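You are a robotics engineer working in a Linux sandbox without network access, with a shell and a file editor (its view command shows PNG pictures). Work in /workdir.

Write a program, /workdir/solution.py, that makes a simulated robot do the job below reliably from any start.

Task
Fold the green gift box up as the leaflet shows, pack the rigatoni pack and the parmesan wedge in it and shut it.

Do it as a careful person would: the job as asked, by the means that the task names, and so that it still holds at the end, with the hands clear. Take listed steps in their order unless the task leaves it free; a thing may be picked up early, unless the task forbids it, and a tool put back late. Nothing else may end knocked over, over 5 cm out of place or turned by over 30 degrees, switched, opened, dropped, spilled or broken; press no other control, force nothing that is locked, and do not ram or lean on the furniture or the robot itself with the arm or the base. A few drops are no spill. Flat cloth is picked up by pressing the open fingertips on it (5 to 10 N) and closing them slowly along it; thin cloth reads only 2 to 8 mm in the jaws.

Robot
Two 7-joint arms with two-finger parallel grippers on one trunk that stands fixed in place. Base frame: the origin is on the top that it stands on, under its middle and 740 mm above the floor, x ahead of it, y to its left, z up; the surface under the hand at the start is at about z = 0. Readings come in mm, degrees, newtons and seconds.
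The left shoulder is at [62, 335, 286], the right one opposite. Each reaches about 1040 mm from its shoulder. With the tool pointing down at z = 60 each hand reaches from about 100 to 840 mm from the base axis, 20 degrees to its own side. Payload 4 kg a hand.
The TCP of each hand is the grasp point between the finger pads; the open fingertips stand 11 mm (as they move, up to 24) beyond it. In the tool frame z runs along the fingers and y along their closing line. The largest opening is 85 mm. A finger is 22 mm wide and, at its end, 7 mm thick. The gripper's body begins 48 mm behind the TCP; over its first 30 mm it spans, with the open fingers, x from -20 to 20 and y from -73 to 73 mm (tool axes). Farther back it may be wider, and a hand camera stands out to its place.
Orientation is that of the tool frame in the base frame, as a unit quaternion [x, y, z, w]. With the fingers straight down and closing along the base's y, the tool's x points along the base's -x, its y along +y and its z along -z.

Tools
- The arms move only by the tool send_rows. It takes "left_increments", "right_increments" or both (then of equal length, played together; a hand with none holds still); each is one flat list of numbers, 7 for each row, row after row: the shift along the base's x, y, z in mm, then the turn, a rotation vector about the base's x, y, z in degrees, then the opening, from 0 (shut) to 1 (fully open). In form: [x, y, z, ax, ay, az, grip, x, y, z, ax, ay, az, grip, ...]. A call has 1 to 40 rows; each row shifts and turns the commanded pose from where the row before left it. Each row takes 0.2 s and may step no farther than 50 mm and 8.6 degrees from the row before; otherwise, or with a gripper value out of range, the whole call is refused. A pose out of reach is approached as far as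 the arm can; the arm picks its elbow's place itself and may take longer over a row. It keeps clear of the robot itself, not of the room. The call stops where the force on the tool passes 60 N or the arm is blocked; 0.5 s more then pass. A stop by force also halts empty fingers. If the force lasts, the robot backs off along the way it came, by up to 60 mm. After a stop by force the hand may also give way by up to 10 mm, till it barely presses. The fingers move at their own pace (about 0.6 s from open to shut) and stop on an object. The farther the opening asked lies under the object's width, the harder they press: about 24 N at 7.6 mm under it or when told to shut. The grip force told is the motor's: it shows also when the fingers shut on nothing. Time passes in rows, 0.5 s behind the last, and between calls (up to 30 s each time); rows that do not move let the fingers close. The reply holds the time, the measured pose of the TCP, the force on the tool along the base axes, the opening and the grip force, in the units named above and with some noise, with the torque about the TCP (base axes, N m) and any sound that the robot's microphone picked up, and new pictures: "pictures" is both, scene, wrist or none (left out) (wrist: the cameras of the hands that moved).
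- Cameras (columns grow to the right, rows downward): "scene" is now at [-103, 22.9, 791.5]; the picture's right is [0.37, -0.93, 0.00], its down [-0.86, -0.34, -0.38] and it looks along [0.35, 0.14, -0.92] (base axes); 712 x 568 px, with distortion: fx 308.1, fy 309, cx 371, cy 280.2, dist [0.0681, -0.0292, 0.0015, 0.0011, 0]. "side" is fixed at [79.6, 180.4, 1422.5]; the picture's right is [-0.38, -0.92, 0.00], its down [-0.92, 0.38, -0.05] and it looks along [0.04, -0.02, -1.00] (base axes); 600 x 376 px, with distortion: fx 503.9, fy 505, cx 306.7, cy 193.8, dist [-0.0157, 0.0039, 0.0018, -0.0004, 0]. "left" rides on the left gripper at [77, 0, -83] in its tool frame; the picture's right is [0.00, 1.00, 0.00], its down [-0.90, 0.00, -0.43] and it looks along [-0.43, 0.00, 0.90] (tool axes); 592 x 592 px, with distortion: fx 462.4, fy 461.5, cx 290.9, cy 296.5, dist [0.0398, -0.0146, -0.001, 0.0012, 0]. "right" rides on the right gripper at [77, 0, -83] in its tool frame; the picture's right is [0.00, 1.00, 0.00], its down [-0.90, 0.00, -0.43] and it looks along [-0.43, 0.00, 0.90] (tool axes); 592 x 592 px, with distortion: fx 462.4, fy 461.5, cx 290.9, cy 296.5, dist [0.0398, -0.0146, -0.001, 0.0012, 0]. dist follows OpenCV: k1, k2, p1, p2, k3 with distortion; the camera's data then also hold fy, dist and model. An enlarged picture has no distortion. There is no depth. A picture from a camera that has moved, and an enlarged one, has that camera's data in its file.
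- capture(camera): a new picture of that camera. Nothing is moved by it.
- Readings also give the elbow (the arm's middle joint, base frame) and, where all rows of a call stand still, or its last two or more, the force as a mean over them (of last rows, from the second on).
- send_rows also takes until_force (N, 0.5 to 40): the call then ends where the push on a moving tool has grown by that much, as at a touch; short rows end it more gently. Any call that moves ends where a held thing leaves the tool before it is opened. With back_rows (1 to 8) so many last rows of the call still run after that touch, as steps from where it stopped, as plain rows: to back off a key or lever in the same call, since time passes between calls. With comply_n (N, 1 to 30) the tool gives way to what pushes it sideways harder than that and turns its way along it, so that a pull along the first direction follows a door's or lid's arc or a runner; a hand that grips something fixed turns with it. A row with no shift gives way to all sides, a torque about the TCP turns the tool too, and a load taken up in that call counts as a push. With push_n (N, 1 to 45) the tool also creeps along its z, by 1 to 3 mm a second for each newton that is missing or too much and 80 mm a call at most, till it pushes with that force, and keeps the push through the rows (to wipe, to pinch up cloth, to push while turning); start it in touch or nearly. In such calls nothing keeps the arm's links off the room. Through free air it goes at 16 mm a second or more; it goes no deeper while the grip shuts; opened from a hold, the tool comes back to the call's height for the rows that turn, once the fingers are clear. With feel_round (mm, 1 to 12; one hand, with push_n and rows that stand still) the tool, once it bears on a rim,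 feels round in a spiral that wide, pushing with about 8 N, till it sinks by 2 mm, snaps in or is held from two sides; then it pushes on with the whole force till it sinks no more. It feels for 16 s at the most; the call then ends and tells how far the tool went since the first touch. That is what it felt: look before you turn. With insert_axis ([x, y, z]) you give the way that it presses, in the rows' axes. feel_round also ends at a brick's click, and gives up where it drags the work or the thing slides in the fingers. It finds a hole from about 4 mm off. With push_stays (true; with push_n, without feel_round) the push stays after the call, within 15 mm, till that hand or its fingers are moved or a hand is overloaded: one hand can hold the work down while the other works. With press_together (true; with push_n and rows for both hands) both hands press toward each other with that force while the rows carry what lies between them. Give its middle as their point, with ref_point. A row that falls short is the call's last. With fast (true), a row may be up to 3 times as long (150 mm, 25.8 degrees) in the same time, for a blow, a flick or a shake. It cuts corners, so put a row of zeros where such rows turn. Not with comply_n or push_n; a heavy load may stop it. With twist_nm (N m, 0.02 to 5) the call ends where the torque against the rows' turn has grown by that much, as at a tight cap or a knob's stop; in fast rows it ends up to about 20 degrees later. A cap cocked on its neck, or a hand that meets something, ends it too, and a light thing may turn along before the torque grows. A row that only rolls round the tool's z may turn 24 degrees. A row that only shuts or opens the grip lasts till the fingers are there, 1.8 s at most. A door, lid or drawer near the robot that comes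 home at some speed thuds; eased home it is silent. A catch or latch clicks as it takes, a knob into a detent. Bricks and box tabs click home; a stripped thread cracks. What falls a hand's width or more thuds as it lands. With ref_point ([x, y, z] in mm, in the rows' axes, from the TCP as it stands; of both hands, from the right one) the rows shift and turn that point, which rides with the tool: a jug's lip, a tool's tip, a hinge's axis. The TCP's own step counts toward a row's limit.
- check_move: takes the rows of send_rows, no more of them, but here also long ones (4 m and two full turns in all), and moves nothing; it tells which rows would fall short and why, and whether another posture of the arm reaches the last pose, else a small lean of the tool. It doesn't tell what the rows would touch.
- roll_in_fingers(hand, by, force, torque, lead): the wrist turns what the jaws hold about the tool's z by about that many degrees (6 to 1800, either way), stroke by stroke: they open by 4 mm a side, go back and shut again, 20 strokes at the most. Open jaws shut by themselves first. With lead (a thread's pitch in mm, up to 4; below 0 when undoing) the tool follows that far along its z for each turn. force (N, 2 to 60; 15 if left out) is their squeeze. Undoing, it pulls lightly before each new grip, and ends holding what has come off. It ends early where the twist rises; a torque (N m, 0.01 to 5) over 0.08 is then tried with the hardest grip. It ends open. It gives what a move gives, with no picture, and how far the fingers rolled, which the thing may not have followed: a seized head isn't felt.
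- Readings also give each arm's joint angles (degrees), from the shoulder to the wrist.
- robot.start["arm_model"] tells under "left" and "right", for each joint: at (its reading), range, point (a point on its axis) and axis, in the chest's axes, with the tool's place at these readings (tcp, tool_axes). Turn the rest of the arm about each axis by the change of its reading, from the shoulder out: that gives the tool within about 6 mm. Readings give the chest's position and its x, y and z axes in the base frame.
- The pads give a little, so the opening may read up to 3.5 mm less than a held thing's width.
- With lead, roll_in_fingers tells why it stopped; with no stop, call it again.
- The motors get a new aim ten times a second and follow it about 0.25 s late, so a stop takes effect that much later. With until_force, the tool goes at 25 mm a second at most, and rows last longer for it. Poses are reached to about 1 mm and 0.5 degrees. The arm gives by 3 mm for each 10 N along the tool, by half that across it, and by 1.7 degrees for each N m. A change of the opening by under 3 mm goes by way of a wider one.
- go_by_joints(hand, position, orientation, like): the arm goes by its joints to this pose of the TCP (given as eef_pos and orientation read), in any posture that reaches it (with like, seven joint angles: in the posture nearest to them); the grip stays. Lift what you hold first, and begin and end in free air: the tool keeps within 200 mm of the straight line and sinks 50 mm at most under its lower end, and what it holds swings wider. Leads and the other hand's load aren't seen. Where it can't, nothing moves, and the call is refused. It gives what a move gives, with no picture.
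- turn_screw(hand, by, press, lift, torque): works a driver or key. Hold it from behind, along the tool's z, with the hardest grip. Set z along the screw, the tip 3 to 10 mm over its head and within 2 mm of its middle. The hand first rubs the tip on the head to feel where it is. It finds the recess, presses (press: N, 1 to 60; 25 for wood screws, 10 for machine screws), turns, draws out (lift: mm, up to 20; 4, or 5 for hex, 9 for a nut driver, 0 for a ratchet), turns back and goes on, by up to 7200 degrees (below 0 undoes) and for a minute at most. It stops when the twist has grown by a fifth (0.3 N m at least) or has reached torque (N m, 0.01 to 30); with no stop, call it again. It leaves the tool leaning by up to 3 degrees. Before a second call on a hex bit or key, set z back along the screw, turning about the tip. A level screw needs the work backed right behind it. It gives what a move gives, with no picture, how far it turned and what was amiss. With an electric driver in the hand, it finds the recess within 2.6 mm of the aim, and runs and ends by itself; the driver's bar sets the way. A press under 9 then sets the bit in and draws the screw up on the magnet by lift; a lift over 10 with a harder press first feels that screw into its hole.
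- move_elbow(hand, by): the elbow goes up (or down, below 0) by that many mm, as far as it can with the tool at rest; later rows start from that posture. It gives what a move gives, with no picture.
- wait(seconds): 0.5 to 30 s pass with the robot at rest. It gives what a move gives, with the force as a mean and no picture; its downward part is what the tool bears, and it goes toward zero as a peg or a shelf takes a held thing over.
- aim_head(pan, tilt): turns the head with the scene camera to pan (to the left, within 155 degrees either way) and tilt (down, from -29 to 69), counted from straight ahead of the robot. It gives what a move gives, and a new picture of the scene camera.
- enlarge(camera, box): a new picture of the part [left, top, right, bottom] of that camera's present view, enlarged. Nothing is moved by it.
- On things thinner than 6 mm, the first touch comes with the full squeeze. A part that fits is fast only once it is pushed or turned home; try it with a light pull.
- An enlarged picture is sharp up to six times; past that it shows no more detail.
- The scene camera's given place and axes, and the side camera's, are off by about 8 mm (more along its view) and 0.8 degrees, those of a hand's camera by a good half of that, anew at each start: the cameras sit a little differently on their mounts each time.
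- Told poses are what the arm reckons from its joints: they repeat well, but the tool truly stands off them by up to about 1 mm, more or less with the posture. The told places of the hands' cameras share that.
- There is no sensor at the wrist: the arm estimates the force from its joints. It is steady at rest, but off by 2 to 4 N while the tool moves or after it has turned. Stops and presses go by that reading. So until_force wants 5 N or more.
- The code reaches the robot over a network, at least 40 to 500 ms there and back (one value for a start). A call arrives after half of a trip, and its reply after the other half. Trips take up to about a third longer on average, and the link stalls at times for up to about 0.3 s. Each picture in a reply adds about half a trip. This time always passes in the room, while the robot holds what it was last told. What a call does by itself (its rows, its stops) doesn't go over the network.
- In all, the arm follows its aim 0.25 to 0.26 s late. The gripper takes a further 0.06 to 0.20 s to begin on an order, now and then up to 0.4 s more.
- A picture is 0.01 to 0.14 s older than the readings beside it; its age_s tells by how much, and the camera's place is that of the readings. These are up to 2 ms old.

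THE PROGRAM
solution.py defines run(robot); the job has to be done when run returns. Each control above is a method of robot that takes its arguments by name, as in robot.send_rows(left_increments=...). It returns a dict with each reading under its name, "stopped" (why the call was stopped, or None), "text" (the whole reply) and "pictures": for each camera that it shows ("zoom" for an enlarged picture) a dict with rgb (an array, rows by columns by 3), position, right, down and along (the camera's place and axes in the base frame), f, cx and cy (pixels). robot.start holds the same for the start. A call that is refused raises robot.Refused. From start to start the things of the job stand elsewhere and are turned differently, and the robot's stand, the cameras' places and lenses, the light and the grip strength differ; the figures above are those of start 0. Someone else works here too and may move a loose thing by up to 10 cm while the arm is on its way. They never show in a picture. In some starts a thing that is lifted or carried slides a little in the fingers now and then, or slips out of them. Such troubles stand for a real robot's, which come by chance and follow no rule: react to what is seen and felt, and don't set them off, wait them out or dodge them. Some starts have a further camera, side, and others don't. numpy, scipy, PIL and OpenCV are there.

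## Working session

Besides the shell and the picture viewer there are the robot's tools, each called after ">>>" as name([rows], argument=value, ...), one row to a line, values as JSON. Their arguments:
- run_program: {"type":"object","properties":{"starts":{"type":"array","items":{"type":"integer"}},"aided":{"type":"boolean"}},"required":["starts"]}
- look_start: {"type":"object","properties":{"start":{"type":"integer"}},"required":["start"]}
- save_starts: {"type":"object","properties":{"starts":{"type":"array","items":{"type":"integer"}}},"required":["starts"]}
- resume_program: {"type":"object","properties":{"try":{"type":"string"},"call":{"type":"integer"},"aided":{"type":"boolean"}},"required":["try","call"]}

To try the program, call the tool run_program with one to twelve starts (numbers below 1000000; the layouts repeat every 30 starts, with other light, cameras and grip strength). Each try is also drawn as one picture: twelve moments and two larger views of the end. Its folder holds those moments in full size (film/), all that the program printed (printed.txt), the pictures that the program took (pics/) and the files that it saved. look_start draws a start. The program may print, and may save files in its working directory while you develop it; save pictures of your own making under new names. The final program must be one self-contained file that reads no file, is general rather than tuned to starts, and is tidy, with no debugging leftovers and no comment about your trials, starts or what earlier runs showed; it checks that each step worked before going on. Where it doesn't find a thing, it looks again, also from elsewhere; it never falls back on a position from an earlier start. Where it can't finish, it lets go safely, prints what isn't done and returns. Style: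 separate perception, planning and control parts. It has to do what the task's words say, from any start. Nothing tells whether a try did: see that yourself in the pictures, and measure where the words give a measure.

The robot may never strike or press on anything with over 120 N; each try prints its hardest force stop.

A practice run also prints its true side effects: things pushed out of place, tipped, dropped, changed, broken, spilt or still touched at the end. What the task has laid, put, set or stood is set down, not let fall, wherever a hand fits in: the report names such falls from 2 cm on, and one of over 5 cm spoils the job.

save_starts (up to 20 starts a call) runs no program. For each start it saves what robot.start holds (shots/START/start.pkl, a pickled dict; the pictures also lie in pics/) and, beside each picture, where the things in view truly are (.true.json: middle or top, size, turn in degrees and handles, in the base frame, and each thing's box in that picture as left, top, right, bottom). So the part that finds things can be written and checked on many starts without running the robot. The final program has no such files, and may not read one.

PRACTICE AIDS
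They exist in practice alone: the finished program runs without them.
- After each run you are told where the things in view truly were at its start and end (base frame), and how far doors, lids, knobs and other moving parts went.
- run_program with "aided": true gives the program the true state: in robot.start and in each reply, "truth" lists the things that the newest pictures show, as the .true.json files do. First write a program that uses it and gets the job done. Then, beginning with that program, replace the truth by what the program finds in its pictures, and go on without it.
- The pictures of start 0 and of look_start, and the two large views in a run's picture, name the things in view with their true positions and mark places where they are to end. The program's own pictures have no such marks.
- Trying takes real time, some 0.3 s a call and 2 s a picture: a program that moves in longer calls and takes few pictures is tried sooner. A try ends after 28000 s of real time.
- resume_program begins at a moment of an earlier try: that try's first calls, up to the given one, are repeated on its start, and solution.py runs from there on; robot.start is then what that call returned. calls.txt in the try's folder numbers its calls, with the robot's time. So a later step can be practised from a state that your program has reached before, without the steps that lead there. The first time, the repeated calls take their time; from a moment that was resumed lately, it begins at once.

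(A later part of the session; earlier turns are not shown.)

>>> resume_program(try="065_start148", call=330, aided=true)

```text
start 148: the program ran to its end; ended at 933 s after 24 calls; force stops 0; side effects: none; picture: runs/067_start148/film.png
truly, at the start (base frame, mm): green gift box middle [91.0, -164.0, 2.0], turned -76.0 degrees; rigatoni pack middle [400.0, 57.0, 10.0], turned -6.0 degrees; green gift box inside top [95.0, -163.0, 3.0], turned -76.0 degrees; parmesan wedge middle [254.0, -401.0, 9.0], turned -39.0 degrees; green gift box tuck flap middle [334.0, -104.0, 2.0], turned to -0.0 degrees (shut 90.0, open 0.0); green gift box left lid wing middle [232.0, -26.0, 2.0], turned to 0.0 degrees (shut 90.0, open 0.0); green gift box lid middle [256.0, -123.0, 2.0], turned to -0.0 degrees (shut 90.0, open 0.0); leaflet middle [531.0, -246.0, 133.0], turned -89.0 degrees; green gift box left back ear middle [147.0, -38.0, 2.0], turned to 0.0 degrees (shut 90.0, open 0.0); green gift box right lid wing middle [280.0, -221.0, 2.0], turned to 0.0 degrees (shut 90.0, open 0.0); green gift box back wall middle [175.0, -143.0, 2.0], turned to -0.0 degrees (shut 90.0, open 0.0); green gift box right back ear middle [199.0, -249.0, 2.0], turned to 0.0 degrees (shut 90.0, open 0.0); green gift box left outer wall middle [63.0, -47.0, 2.0], turned to -0.0 degrees (shut 90.0, open 0.0); green gift box right inner wall middle [136.0, -347.0, 2.0], turned to 0.0 degrees (shut 90.0, open 0.0); green gift box left inner wall middle [46.0, 20.0, 2.0], turned to 0.0 degrees (shut 90.0, open 0.0); green gift box right wall top middle [128.0, -314.0, 2.0], turned to 0.0 degrees (shut 90.0, open 0.0)
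truly, at the end (base frame, mm): green gift box middle [306.0, 0.0, 2.0], turned -88.0 degrees; rigatoni pack middle [304.0, 2.0, 13.0], turned 91.0 degrees; green gift box inside top [310.0, 0.0, 3.0], turned -88.0 degrees; parmesan wedge middle [309.0, -40.0, 53.0], turned 92.0 degrees; green gift box left lid wing middle [377.0, 103.0, 113.0], turned to 0.1 degrees (shut 90.0, open 0.0); green gift box right lid wing middle [385.0, -97.0, 113.0], turned to -0.2 degrees (shut 90.0, open 0.0); leaflet middle [531.0, -246.0, 133.0], turned -89.0 degrees; green gift box left wall top middle [302.0, 85.0, 65.0], turned to 87.6 degrees (shut 90.0, open 0.0); green gift box right wall top middle [309.0, -85.0, 65.0], turned to 88.8 degrees (shut 90.0, open 0.0); green gift box left outer wall middle [302.0, 89.0, 33.0], turned to 89.6 degrees (shut 90.0, open 0.0); green gift box right outer wall middle [309.0, -88.0, 33.0], turned to 89.5 degrees (shut 90.0, open 0.0); green gift box left back ear middle [334.0, 87.0, 32.0], turned to 89.5 degrees (shut 90.0, open 0.0); green gift box right front ear middle [278.0, -86.0, 32.0], turned to 89.5 degrees (shut 90.0, open 0.0); green gift box left inner wall middle [303.0, 82.0, 34.0], turned to 91.7 degrees (shut 90.0, open 0.0); green gift box right inner wall middle [309.0, -81.0, 34.0], turned to 90.6 degrees (shut 90.0, open 0.0); green gift box right back ear middle [340.0, -84.0, 32.0], turned to 89.5 degrees (shut 90.0, open 0.0)
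truly, parts that move: green gift box tuck flap turns from 90 (shut) to 0 (open) degrees: -0 at the start, -7.3 to 110.8 on the way, 17.1 at the end; green gift box left lid wing turns from 90 (shut) to 0 (open) degrees: 0 at the start, 0 to 0.1 on the way, 0.1 at the end; green gift box lid turns from 90 (shut) to 0 (open) degrees: -0 at the start, -41.5 to 11.6 on the way, -19.6 at the end; green gift box left back ear turns from 90 (shut) to 0 (open) degrees: 0 at the start, -27.8 to 147.6 on the way, 89.5 at the end; green gift box right lid wing turns from 90 (shut) to 0 (open) degrees: 0 at the start, -0.8 to 1 on the way, -0.2 at the end; green gift box back wall turns from 90 (shut) to 0 (open) degrees: -0 at the start, -0.1 to 148.2 on the way, 88 at the end; green gift box right back ear turns from 90 (shut) to 0 (open) degrees: 0 at the start, -27.8 to 146.4 on the way, 89.5 at the end; green gift box left outer wall turns from 90 (shut) to 0 (open) degrees: -0 at the start, -0.1 to 90.5 on the way, 89.6 at the end
```

```bash
cd /workdir; ls; wc -l src/*.py; cat dev/final.sh; cat dev/mk.sh; cat /tmp/drop.sh; tail -30 runs/067_start148/log.txt
```

```text
dev
pics
runs
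shots
solution.py
src
start0
  206 src/control.py
   23 src/head.py
  385 src/job.py
  135 src/model.py
  257 src/plan.py
  348 src/sight.py
  497 src/steps.py
 1851 total
#!/bin/bash
cd /workdir; python3 - <<'P'
import re
parts=[]
for n in ('head','control','model','sight','plan','steps','job'):
    lines=[re.sub(r'  # dry$','',l) for l in open(f'src/{n}.py').read().split('\n') if not l.endswith('# dev')]
    parts.append('\n'.join(lines).strip('\n'))
open('/tmp/final.py','w').write('\n\n\n'.join(parts)+'\n')
P
python3 -c "import ast;ast.parse(open('/tmp/final.py').read())"; wc -l /tmp/final.py
#!/bin/bash
# usage: dev/mk.sh [run:stage ...] <<E (run code) E
cd /workdir; python3 - "$@" > /tmp/states.py <<'P'
import sys,pickle
S={}
for a in sys.argv[1:]:
    r,i=a.split(':'); d=pickle.load(open(f'runs/{r}/state{int(i):02d}.pkl','rb'))
    d['errors']={k:[float(x) for x in v] for k,v in d['errors'].items()}; d['foot']=d['foot'] and float(d['foot'])
    if d['box']: d['box']=(*map(float,d['box'][:3]),{k:float(v) for k,v in d['box'][3].items()})
    S[r,int(i)]=d
print('STATES =',S)
P
cat src/head.py src/control.py src/model.py src/sight.py src/plan.py src/steps.py src/job.py dev/truth.py /tmp/states.py - > solution.py; python3 -c "import ast;ast.parse(open('solution.py').read())"
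#!/bin/bash
# usage: drop.sh RUN V FINISH
cd /workdir; dev/mk.sh $1:14 <<E
def run(robot):
    job = resumed(robot, '$1', 14); hands = job.hands; food = FOODS[1]; side = RIGHT
    job.step_back_and_look(creases=("lid",)); show(hands, 'begin')
    spot = job.find(side, food)
    job.fetch(side, food, spot, beside_box(side, job.box), 20.0)
    over = shifted(hands.aim[side], z=62.0)
    there = np.concatenate([job.box.placed([1.0, $2]), over[2:]])
    hands.move({side: [over, there]}, step=25, carrying=True)
    hands.move({side: [opened(there, 50.0)] * 3})
    stages = list(job.stages())
    job.recover(stages[14])
    log('in box', food_in_box(job.view, food, job.box), true_things(job.hands.robot.last).get(food.name))
    if $3: print(job.attempt(stages[14])); job.look(); log(true_things(job.hands.robot.last).get(food.name))
E
  LOOK 0 call 3 true 305.6 0.4 2.3 err 0.3 0.4 -0.5 share 0.78 L -18/0
begin t=889 |l e=[ 0.1  0.4 -0.3] F=[0 0 0] w=60.1 |r e=[ 0.9 -0.8  0.7] F=[-2  2  4] w=85.2 | 305.6,0.4,2.3,t0 lEf90 lEb90 lO90 lS88 lI92 rEf90 rEb90 rO90 rS89 rI90
  FOOD parmesan wedge ('right', 'scene', 'left') [ 243.6 -393.7  -38.8] (array([-12.7,  -0.9]), 0)
  FOOD parmesan wedge ['right'] [ 240.5 -390.3  -39.5] (array([-17.2,  -0.2]), -1)
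  FOOD parmesan wedge ['right'] [ 237.8 -388.   -39.3] (array([-20.8,  -0.1]), 0)
grip parmesan wedge t=903 |r e=[ 0.5 -1.2  2.3] F=[ 2  1 -1] w=38.4 q=[-17  33  11 140 -22  24   9] ey=-402 | 305.6,0.4,2.3,t0 
carried t=914 |r e=[0.3 0.8 1.8] F=[1 0 0] w=38.4 q=[ 40  33  -4 126  25  33  26] ey=-186 | 305.9,0.1,2.0,t0 F90 B88 L-20 T17
  LOOK 1 call 24 true 305.6 0.4 2.3 err 0.3 0.5 -0.5 share 0.78
in box True {'name': 'parmesan wedge', 'centre': [309.0, -40.0, 53.0], 'size': [94.0, 44.0, 18.0], 'yaw': 92.0, 'tilt': 29, 'foot_top_z': [22.0, 84.0]}
```

```bash
cd /workdir; cat src/head.py src/control.py
```

```text
"""Folds the green gift box as its leaflet shows, packs the rigatoni and the parmesan and shuts it."""
import re
from collections import namedtuple
from contextlib import suppress
from itertools import product

import cv2
import numpy as np
from scipy.ndimage import map_coordinates
from scipy.optimize import least_squares
from scipy.spatial.transform import Rotation


def wrapped(degrees):
    return (degrees + 180.0) % 360.0 - 180.0


def sind(degrees):
    return np.sin(np.radians(degrees))


def cosd(degrees):
    return np.cos(np.radians(degrees))
# ---------------------------------------------------------------------------------------------
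# Control: hand poses, rows, touch
# ---------------------------------------------------------------------------------------------
# A hand pose is the vector [x, y, z, lean_x, lean_y, facing, gap]: the middle between the ends of
# the fingers, the degrees by which the wrist leans toward +x and +y, the heading of the hand's
# camera (counted on without wrapping, so that the wrist never turns through its stop) and the
# opening in mm.
LEFT, RIGHT = 1, -1
HAND = {LEFT: "left", RIGHT: "right"}
FULL_GAP = 85.0
HALF_PAD = 11.0
WRIST_TO_TIP = 333.0
SHORTEST_REACH = 250.0
# Farther out than this, the arm may come near a wall of the room.
WIDEST_WRIST, WIDEST_ELBOW = 338.0, 360.0


class Trouble(Exception):
    """A step that did not work out."""


def shoulder(side):
    return np.array([62.0, side * 335.0, 286.0])


def finger_reach(gap):
    """How far the ends of the fingers stand beyond the TCP."""
    return np.sqrt(57.15 ** 2 - (gap / 2 - 5.3) ** 2) - 33.2


def tool_axes(pose):
    lean = Rotation.from_rotvec([-pose[4], pose[3], 0.0], degrees=True)
    return (lean * Rotation.from_euler("z", pose[5], degrees=True)).as_matrix() @ np.diag([1.0, -1.0, -1.0])


def tcp_of(pose):
    return pose[:3] - tool_axes(pose)[:, 2] * finger_reach(pose[6])


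def hand_pose(x, y, z, lean_x=0.0, lean_y=0.0, facing=0.0, gap=0.0):
    return np.array([x, y, z, lean_x, lean_y, facing, gap], float)


def shifted(pose, x=0.0, y=0.0, z=0.0):
    return pose + hand_pose(x, y, z)


def at_height(pose, z):
    return shifted(pose, z=z - pose[2])


def with_gap(pose, gap):
    return np.append(pose[:6], gap)


def withdrawn(pose, by):
    """The pose drawn back along the fingers."""
    return shifted(pose, *(-by * tool_axes(pose)[:, 2]))


def opened(pose, gap):
    """The pose with another opening and the wrist where it was."""
    return withdrawn(with_gap(pose, gap), finger_reach(pose[6]) - finger_reach(gap))


def wrist_of(pose):
    return withdrawn(pose, WRIST_TO_TIP)[:3]


def arm_reach(side, pose):
    return np.linalg.norm(wrist_of(pose) - shoulder(side))


def azimuth(side, pose):
    """The heading from the shoulder to the wrist. The last joint stands at its difference to the facing."""
    x, y = (wrist_of(pose) - shoulder(side))[:2]
    return np.degrees(np.arctan2(y, x))


def posture(side, pose):
    """About the joint angles for an upright hand at this pose, with the elbow up."""
    heading = azimuth(side, pose)
    return [-side * heading, 8.0, 0.0, 127.0, 0.0, 45.0, side * (heading - pose[5])]


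class Hands:
    """Moves both hands along lists of poses and keeps track of what they were last told."""

    def __init__(self, robot):
        self.robot = robot
        self.reply = robot.start
        self.clicks = 0
        self.aim = {side: self.measured(side, self._facing_by_joints(side)) for side in HAND}

    def _facing_by_joints(self, side):
        x, y = self.read(side, "eef_pos")[:2] - shoulder(side)[:2]
        return np.degrees(np.arctan2(y, x)) - side * self.read(side, "joint angles")[6]

    def read(self, side, name):
        return np.array(self.reply[f"{HAND[side]}_{name}"], float)

    def width(self, side):
        return float(self.read(side, "grip_width"))

    def astray(self, side, like=None):
        """Whether the arm has left the posture with the elbow up and the wrist unwound, or the one given."""
        return np.abs(self.read(side, "joint angles") - (like or posture(side, self.aim[side])))[[2, 4, 6]].max() > 20.0

    def give(self, side):
        """How far the fingers stand off their aim, which tells what pushes on them."""
        return (self.measured(side) - self.aim[side])[:3]

    def measured(self, side, facing_near=None):
        axes = Rotation.from_quat(self.read(side, "orientation")).as_matrix()
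        gap = float(np.clip(self.read(side, "grip_width"), 0.0, FULL_GAP))
        back = -axes[:, 2]
        lean = back[:2] / max(np.hypot(*back[:2]), 1e-9) * np.degrees(np.arccos(np.clip(back[2], -1, 1)))
        camera = Rotation.from_rotvec([lean[1], -lean[0], 0.0], degrees=True).apply(axes[:, 0])
        near = self.aim[side][5] if facing_near is None else facing_near
        facing = near + wrapped(np.degrees(np.arctan2(camera[1], camera[0])) - near)
        return hand_pose(*(self.read(side, "eef_pos") + axes[:, 2] * finger_reach(gap)), *lean, facing, gap)

    def move(self, paths, step=45.0, turn=8.0, carrying=False, **options):
        """Plays the paths {side: pose or list of poses} together, pose by pose."""
        todo = self._subdivided(paths, step, turn)
        while len(next(iter(todo.values()))):
            rows = {f"{HAND[side]}_increments": self._rows([self.aim[side], *line[:40]]) for side, line in todo.items()}
            self.reply = self.robot.send_rows(**rows, **options)
            lines = self.reply["text"].splitlines()
            self.clicks += sum(line.count("click") for line in lines if line.startswith("heard"))
            self.aim |= {side: line[:40][-1] for side, line in todo.items()}
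            stop = self.reply["stopped"]
            if not stop:
                todo = {side: line[40:] for side, line in todo.items()}
                self._check_reach(lines, todo)
                continue
            aims = {side: [aim] for side, aim in self.aim.items()}
            self.aim = {side: with_gap(self.measured(side), aim[6]) for side, aim in self.aim.items()}
            if carrying or "left the tool" not in stop:
                raise Trouble(stop)
            row = int(re.search(r"row (\d+)", stop).group(1))
            todo = self._subdivided(aims | {side: line[row - 1:] for side, line in todo.items()}, step, turn)

    def _check_reach(self, lines, sides):
        for line in lines:
            if "out of reach" in line:
                self.aim |= {side: with_gap(self.measured(side), self.aim[side][6]) for side in sides}
                raise Trouble(line)

    def _subdivided(self, paths, step, turn):
        """The paths from the present aim on, with one pose for each row."""
        paths = {side: np.atleast_2d(path) for side, path in paths.items()}
        lines = {side: [self.aim[side]] for side in paths}
        for i in range(max(len(path) for path in paths.values())):
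            legs = {side: (lines[side][-1], path[min(i, len(path) - 1)]) for side, path in paths.items()}
            count = max(self._rows_needed(a, b, step, turn) for a, b in legs.values())
            for side, (a, b) in legs.items():
                lines[side] += [a + (b - a) * k / count for k in range(1, count + 1)]
        return {side: line[1:] for side, line in lines.items()}

    @staticmethod
    def _rows_needed(a, b, step, turn):
        angle = np.hypot(*(b - a)[3:5]) + abs(b[5] - a[5])
        way = np.linalg.norm((b - a)[:3]) + 0.42 * np.hypot(*(b - a)[3:5]) + 0.2 * abs(b[6] - a[6])
        out_before, out_after = (abs(wrist_of(pose)[1]) for pose in (a, b))
        toward_wall = out_after - out_before if out_after > WIDEST_WRIST else 0.0
        return max(1, int(np.ceil(max(way / step, angle / turn, toward_wall / 7.0) - 1e-6)))

    @staticmethod
    def _rows(poses):
        rows = []
        for a, b in zip(poses, poses[1:]):
            turn = Rotation.from_matrix(tool_axes(b) @ tool_axes(a).T).as_rotvec(degrees=True)
            rows += [*(tcp_of(b) - tcp_of(a)), *turn, np.clip(b[6] / FULL_GAP, 0.0, 1.0)]
        return [round(float(value), 4) for value in rows]

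    def wait(self, seconds):
        self.reply = self.robot.wait(seconds=float(seconds))

    def raise_elbow(self, side):
        """Brings back an elbow that has swung to the side."""
        self.reply = self.robot.move_elbow(hand=HAND[side], by=60.0)
        if self.reply["stopped"]:
            self._take_up_aims()
            raise Trouble(self.reply["stopped"])

    def _take_up_aims(self):
        """After a stop, the robot goes on from where the hands are."""
        self.aim = {side: with_gap(self.measured(side, self._facing_by_joints(side)), aim[6])
                    for side, aim in self.aim.items()}

    def go_by_joints(self, side, pose, like=None):
        """Goes through free air to the pose, with the elbow up and the wrist unwound, or in a posture `like` this."""
        pose, like = with_gap(pose, self.aim[side][6]), like or posture(side, pose)
        for _ in range(3):
            self.reply = self.robot.go_by_joints(hand=HAND[side], position=tcp_of(pose).tolist(), like=like,
                                                 orientation=Rotation.from_matrix(tool_axes(pose)).as_quat().tolist())
            self.aim[side] = pose
            if self.reply["stopped"]:
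                self._take_up_aims()
                raise Trouble(self.reply["stopped"])
            if not self.astray(side, like):
                return
            log('   ASTRAY', side, self.read(side, "joint angles"), np.array(like))  # dev
```

```bash
cd /workdir; cat src/job.py
```

```text
# ---------------------------------------------------------------------------------------------
# The job: stages, each of which looks, acts and checks
# ---------------------------------------------------------------------------------------------
# A stage's `states` are the folds that it may leave behind when it breaks off.
Stage = namedtuple("Stage", "name method arguments states", defaults=((), ({},)))
ATTEMPTS = 6
SHUT = 175.0
# The y of the box while a side wall is rolled. The arm can lean out there without its elbow passing the table's side.
ROLLING_PLACE = {RIGHT: 60.0, LEFT: -98.0}


def states(creases, *rows):
    return [dict(zip(creases, row)) for row in rows]


class Job:
    def __init__(self, robot):
        self.hands, self.eyes = Hands(robot), Eyes(robot)
        self.troubles = Trouble, robot.Refused
        self.box = self.view = self.foot = None
        self.worker = LEFT

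    def stages(self):
        """The stages in the leaflet's order."""
        yield Stage("find the blank", self.survey)
        for side, food in zip((LEFT, RIGHT), FOODS):
            yield Stage(f"take the {food.name} out of the blank's way", self.clear_way, (side, food))
        yield Stage("slide the blank to the middle", self.place_blank)
        for side, food in zip((LEFT, RIGHT), FOODS):
            yield Stage(f"put the {food.name} aside", self.park, (side, food))
        yield Stage("fold the back wall", self.back_wall, (), states(
            ("back", "lid", "tuck"), (0, 0, 5), (0, 0, 57), (15, 8, 40), (35, 5, 15), (60, -5, 5), (84, -20, 5)))
        yield Stage("fold the front wall", self.front_wall, (), states(("front",), (5,), (40,), (85,)))
        for side in (-self.worker, self.worker):
            yield Stage(f"fold the {HAND[side]} ears", self.ears, (side,))
        yield Stage("stand the walls upright", self.walls_upright, (RIGHT,))
        for side in (RIGHT, LEFT):
            yield Stage(f"roll the {HAND[side]} wall", self.side_wall, (side,), states(
                [f"{HAND[side]} {panel}" for panel in ("outer", "strip", "inner")],
                (0, 0, 0), (0, 6, 22), (25, 12, 25), (45, 15, 35), (50, 30, 65), (90, 80, 100)))
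        for side, food in zip((LEFT, RIGHT), FOODS):
            yield Stage(f"pack the {food.name}", self.pack, (side, food))
        for side in (RIGHT, LEFT):
            yield Stage(f"fold the {HAND[side]} wing", self.wing, (side,), states(("lid",), (-16,)))
        yield Stage("shut the lid", self.shut, (), states(
            ("lid", "tuck"), (-15, 15), (-15, 50), (15, 50), (45, 50), (85, 90)))

    def attempt(self, stage):
        """Runs a stage, again after letting go and looking if it breaks off. Tells whether it was done."""
        for again in range(ATTEMPTS):
            try:
                if again:
                    self.recover(stage)
                stage.method(*stage.arguments)
                return True
            except self.troubles as trouble:
                print(f"{stage.name}: {trouble}")
                show(self.hands, f'TROUBLE {trouble}', q=True)  # dev
        return False

    def recover(self, stage):
        let_go(self.hands)
        if self.box:
            guesses = [self.box.folded(folds) for folds in stage.states]
            self.box, self.view = self.search("box", lambda: self.eyes.box(guesses, list(stage.states[0])))

    def leave(self):
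        with suppress(*self.troubles):
            let_go(self.hands)

    def search(self, name, see):
        """What `see` finds with the hands aside or, failing that, with the hands and their cameras elsewhere."""
        stand_aside(self.hands)
        found = see()
        for poses in lookouts():
            if found:
                break
            self.hands.move(poses)
            found = see()
            stand_aside(self.hands)
        if not found:
            raise Trouble(f"the {name} is not to be seen")
        return found

    def look(self, expected=None, creases=()):
        seen = self.eyes.box([self.box.folded(expected or {})], creases)
        if not seen:
            raise Trouble("the box is not to be seen")
        self.box, self.view = seen

    def step_back_and_look(self, expected=None, creases=()):
        stand_by(self.hands, {LEFT: None, RIGHT: None})
        self.look(expected, creases)

    def look_while_held(self):
        """Makes sure that the holding hand found the box where it was seen before."""
        before = self.box
        self.look()
        if self.box.distance(before) > 10.0 or abs(self.box.yaw - before.yaw) > 5.0:
            raise Trouble("the box has moved")

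    def raised(self, panel):
        """How far a panel is folded, by its cut edge in the last picture; 0 where that does not stand up."""
        box, share = scan_rims(self.view, self.box, {panel: np.arange(24.0, 131.0, 2.0)})
        log('  RIM', panel, box.folds[panel], round(share, 2))  # dev
        if share < 0.25:
            return 0.0
        self.box = box
        return box.folds[panel]

    def survey(self):
        self.box, self.view = self.search("blank", lambda: self.eyes.box_anywhere([Box(0.0, 0.0, 0.0)], (), 180.0))
        self.find_leaflet()

    def find_leaflet(self):
        self.foot = self.search("leaflet", lambda: self.eyes.leaflet_foot(self.box))

    def find(self, side, food):
        return self.search(food.name, lambda: self.eyes.food(food, (HAND[side], "scene", HAND[-side])))

    def fetch(self, side, food, spot, goals, most_lean):
        """Closes in on the food, looking again on the way, and carries it to a goal. Returns the last pose."""
        path = facing = None
        for _ in range(10):
            grip = path and grip_following(path[0], spot)
            if grip is None:
                path, backs = plan_carry(side, food, spot, goals, most_lean, self.foot, facing), [130.0, 45.0]
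                if path is None:
                    break
                grip = path[0]
            if not backs:
                carry_food(self.hands, side, food, [grip, *path[1:]])
                return path[-1]
            come_over(self.hands, side, withdrawn(with_gap(grip, FULL_GAP), backs.pop(0)))
            seen, facing = self.eyes.food(food, [HAND[side]], near=spot), grip[5]
            if not seen:
                break
            if seen.distance(spot) > 5.0:
                backs = [45.0]
            spot = seen
        raise Trouble(f"the {food.name} could not be closed in on")

    def packable(self, side, food, spot):
        goals = beside_box(side, Frame(self.station_x(85.0), 0.0, 0.0))
        return plan_carry(side, food, spot, goals, 20.0, self.foot) is not None

    def put_aside(self, side, food, lies_well, shift):
        """Moves the food aside, clear of a blank that slides by `shift`, till it lies well. Returns where it lies."""
        for _ in range(4):
            spot = self.find(side, food)
            if lies_well(spot):
                return spot
            goals = {goal: cost for goal, cost in parking_spots(side, self.foot).items()
                     if room_to_blank(food, goal, self.box, shift) > 25.0}
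            set_down(self.hands, side, self.fetch(side, food, spot, goals, 50.0), FULL_GAP)
        raise Trouble(f"the {food.name} is still in the way")

    def clear_way(self, side, food):
        def lies_well(spot):
            room_now = room_to_blank(food, spot, self.box, np.zeros(2))
            return room_to_blank(food, spot, self.box, shift) > min(25.0, room_now - 3.0)

        shift = blank_shift(self.box, self.foot)
        self.put_aside(side, food, lies_well, shift)

    def park(self, side, food):
        """Leaves the food clear of the folding, where it can be picked up for packing."""
        def lies_well(spot):
            return not in_the_way(food, spot) and self.packable(side, food, spot)

        return self.put_aside(side, food, lies_well, np.zeros(2))

    def station_x(self, room):
        """Where the box stands for a step that needs so much room between its middle and the leaflet."""
        return min(300.0, self.foot - room)

    def slide(self, shift_of, u):
        """Rubs over the blank at `u` till the shift that it still needs is small."""
        for _ in range(9):
            stand_aside(self.hands)
            self.look()
            shift = shift_of(self.box)
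            if -10.0 < shift[0] < 18.0 and abs(shift[1]) < 24.0:
                return
            shift *= min(1.0, 100.0 / np.linalg.norm(shift))
            drag_blank(self.hands, self.box, shift, u)
            self.box = self.box.moved_to(self.box.x + shift[0], self.box.y + shift[1], self.box.yaw)
        raise Trouble("the blank does not follow the fingers")

    def slide_to_middle(self, y=0.0):
        """Leaves room for a hand between the flat blank's tuck flap and the leaflet."""
        self.slide(lambda box: blank_shift(box, self.foot) + [0.0, y], LID_HINGE + 48.0)

    def place_blank(self):
        self.slide_to_middle()
        views = []
        for poses in calibration_poses(self.box):
            self.hands.move(poses)
            views += [self.eyes.view(name) for name in HAND.values()]
        stand_aside(self.hands)
        self.box = self.eyes.calibrate(self.box, views)
        self.find_leaflet()
        self.worker = LEFT if self.box.yaw > 0.0 else RIGHT

    def back_wall(self):
        hands, side = self.hands, self.worker
        x, y = min(self.foot, 430.0) - 255.0, side * 85.0
        if lid_angle(self.box) + self.box.folds["tuck"] < 40.0:
            self.box = self.box.folded({"back": 0.0, "lid": 0.0})
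            too_near = arm_reach(-side, lid_hold_pose(self.box, -side)) < SHORTEST_REACH
            if too_near or (np.abs(blank_shift(self.box, self.foot)) > [35.0, 80.0]).any():
                self.slide_to_middle(side * 50.0)
            hold_lid_down(hands, self.box, -side)
            self.look_while_held()
            stand_up_tuck(hands, self.box, side)
        else:
            if lid_angle(self.box) > 15.0:
                self.slide(lambda box: np.array([x - box.x, y - box.y]), -15.0)
            stand_by(hands, {side: -90.0, -side: 90.0})
        take_by_tuck(hands, self.box, side)
        self.box = self.box.moved_to(x, y, 0.0)
        there = lid_pose(self.box, side, self.box.folds["back"], self.box.folds["lid"])
        hands.move({side: shifted(there, z=1.8)}, step=10, turn=2)
        self.look({"tuck": 90.0 - lid_angle(self.box)})
        fold_back(hands, self.box.moved_to(x, self.box.y, self.box.yaw), side)
        self.box = self.box.moved_to(self.station_x(85.0), side * 55.0, 0.0)
        carry_by_lid(hands, self.box, side)
        self.step_back_and_look({"back": 85.0, "lid": -19.0, "tuck": 6.0} | both("back ear", -13.0),
                                ("back", "lid", "tuck"))
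        if self.box.folds["back"] < 74.0:
            raise Trouble("the back wall does not stand")

    def front_wall(self):
        hands, side = self.hands, self.worker
        hold_floor_from_behind(hands, self.box, -side)
        fold_front(hands, self.box, side)
        hands.move({-side: withdrawn(hands.aim[-side], 100.0)})
        self.step_back_and_look({"front": 88.0} | both("front ear", -14.0), ("back", "lid"))
        if self.raised("front") < 74.0:
            raise Trouble("the front wall does not stand")

    def bring(self, x, y):
        """Slides the box by its front wall to this place, square to the robot."""
        for _ in range(3):
            if abs(self.box.x - x) < 8.0 and abs(self.box.y - y) < 12.0 and abs(self.box.yaw) < 3.5:
                return
            goal = self.box.moved_to(x, y, 0.0)
            shift_by_front(self.hands, self.box, goal, LEFT if y + self.box.y < 0.0 else RIGHT)
            self.box = goal
            self.step_back_and_look(creases=("lid",))
            self.raised("front")
        raise Trouble("the box does not follow the fingers")

    def hold_for_ears(self, side, facing):
        self.bring(max(270.0, self.station_x(116.0)), -side * 55.0)
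        stand_by(self.hands, {side: facing, -side: -180.0})
        hold = self.box.pose(0.0, -side * HALF_WIDTH, 0.0, facing=side * 180.0, gap=FULL_GAP)
        hold_down(self.hands, -side, hold, 9.0)
        self.look_while_held()

    def ears(self, side):
        ears = {-1: f"{HAND[side]} front ear", 1: f"{HAND[side]} back ear"}
        todo = [wall for wall, ear in ears.items() if self.raised(ear) < 76.0]
        self.hold_for_ears(side, 90.0)
        if 1 in todo:
            bend_back_ear(self.hands, self.box, side)
        stand_by(self.hands, {side: -180.0})
        for wall in todo:
            fold_ear(self.hands, self.box, side, wall)
        self.hands.move({-side: at_height(self.hands.aim[-side], 100.0)})
        self.step_back_and_look({ear: 87.0 for ear in ears.values()}, ("back", "lid"))
        self.raised("front")
        if min(self.raised(ear) for ear in ears.values()) < 72.0:
            raise Trouble("an ear does not stay across the box")

    def walls_upright(self, side):
        self.hold_for_ears(side, -180.0)
        for wall in (-1, 1):
            stand_wall_upright(self.hands, self.box, side, wall)
        self.hands.move({-side: at_height(self.hands.aim[-side], 100.0)})
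        self.step_back_and_look({"back": 85.0, "front": 88.0}, ("back", "lid"))
        if min(self.raised("front"), self.box.folds["back"]) < 79.0:
            raise Trouble("the walls still lean out")

    def side_wall(self, side):
        hands, name = self.hands, HAND[side]
        if hands.clicks and self.box.folds[f"{name} outer"] > 75.0:
            return
        hands.clicks = 0
        self.bring(self.station_x(75.0), ROLLING_PLACE[side])
        stand_by(hands, {side: -90.0, -side: 90.0})
        hold = self.box.pose(-2.0, -side * 42.0, 0.0, lean_v=-side * 10.0, facing=-side * 90.0, gap=10.0)
        hold_down(hands, -side, hold, 8.0)
        self.look_while_held()
        roll_side(hands, self.box, side)
        draw_back_upright(hands, self.box, -side)
        press_tabs(hands, self.box, side)
        hands.move({-side: [tuck_end_hook(self.box, -side, 10.0, above) for above in (-14.0, 35.0)]}, step=15)
        to_station(hands, side, -90.0)
        if not hands.clicks:
            raise Trouble("the tabs did not click home")
        rolled = {f"{name} outer": 90.0, f"{name} strip": 80.0, f"{name} inner": 100.0, "back": 89.0}
        self.step_back_and_look(rolled, ("lid",))

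    def pack(self, side, food):
        if food_in_box(self.view, food, self.box):
            return
        self.bring(self.station_x(85.0), 0.0)
        spot = self.find(side, food)
        if not self.packable(side, food, spot):
            spot = self.park(side, food)
        self.fetch(side, food, spot, beside_box(side, self.box), 20.0)
        self.look()
        lower_into_box(self.hands, side, food, self.box)
        self.step_back_and_look(creases=("lid",))
        if not food_in_box(self.view, food, self.box):
            raise Trouble(f"the {food.name} is not to be seen in the box")

    def wing(self, side):
        hands, wing = self.hands, f"{HAND[side]} wing"
        self.bring(self.station_x(85.0), 0.0)
        stand_by(hands, {-side: 90.0, side: -180.0})
        pinch_tuck(hands, self.box, -side, 90.0)
        self.look({"lid": -8.0})
        self.box = lid_held_at(self.box, hands.measured(-side))
        fold_wing(hands, self.box, side)
        let_go_of_tuck(hands, -side)
        self.step_back_and_look({wing: 95.0, "lid": -15.0}, ("lid",))
        if self.raised(wing) < 84.0:
            raise Trouble("the wing does not stay across the lid")

    def hold_for_lid(self, side, facing):
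        stand_by(self.hands, {side: facing, -side: 90.0})
        hold_wall_top(self.hands, self.box, -side)
        self.look_while_held()

    def look_at_lid(self):
        """Finds how the lid and its tuck flap stand, from the side, and then the box from above."""
        if self.hands.aim[LEFT][2] < 100.0:
            self.hands.move({LEFT: withdrawn(self.hands.aim[LEFT], 100.0)})
        stand_by(self.hands, {LEFT: 90.0, RIGHT: None})
        self.hands.move({LEFT: profile_pose(self.box, LEFT), RIGHT: shifted(self.hands.aim[RIGHT], y=-100.0)})
        self.box = self.eyes.lid(self.box, HAND[LEFT])
        self.step_back_and_look()

    def ready_lid(self):
        """Leaves the lid leaning back, with its tuck flap bent forward."""
        hands = self.hands
        if lid_angle(self.box) > 95.0:
            self.hold_for_lid(RIGHT, -170.0)
            push_lid_back(hands, self.box, RIGHT)
            self.look_at_lid()
        self.bring(self.station_x(85.0), 0.0)
        self.hold_for_lid(RIGHT, -90.0)
        pinch_tuck(hands, self.box, RIGHT, -90.0)
        crease_tuck(hands, self.box, RIGHT)
        self.look_at_lid()
        if self.box.folds["tuck"] < 35.0:
            raise Trouble("the tuck flap does not stay bent")

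    def shut(self):
        hands = self.hands
        self.look_at_lid()
        if lid_angle(self.box) >= SHUT or tucked_in(self.box):
            self.hold_for_lid(RIGHT, -90.0)
            hands.move({RIGHT: withdrawn(hook_pose(self.box, RIGHT, self.box.folds["lid"], 14.0, 44.0, 30.0), 40.0)})
        else:
            self.ready_lid()
            self.hold_for_lid(RIGHT, -90.0)
            steer_tuck_in(hands, self.box, RIGHT)
        press_lid(hands, self.box, RIGHT)
        self.look_at_lid()
        if lid_angle(self.box) < SHUT:
            raise Trouble("the lid is not shut")


def run(robot):
    job = Job(robot)
    for stage in job.stages():
        if not job.attempt(stage):
            print(f"Not done: {stage.name}, and what comes after it.")
            break
    else:
        print("The box is folded, packed and shut.")
    job.leave()
```

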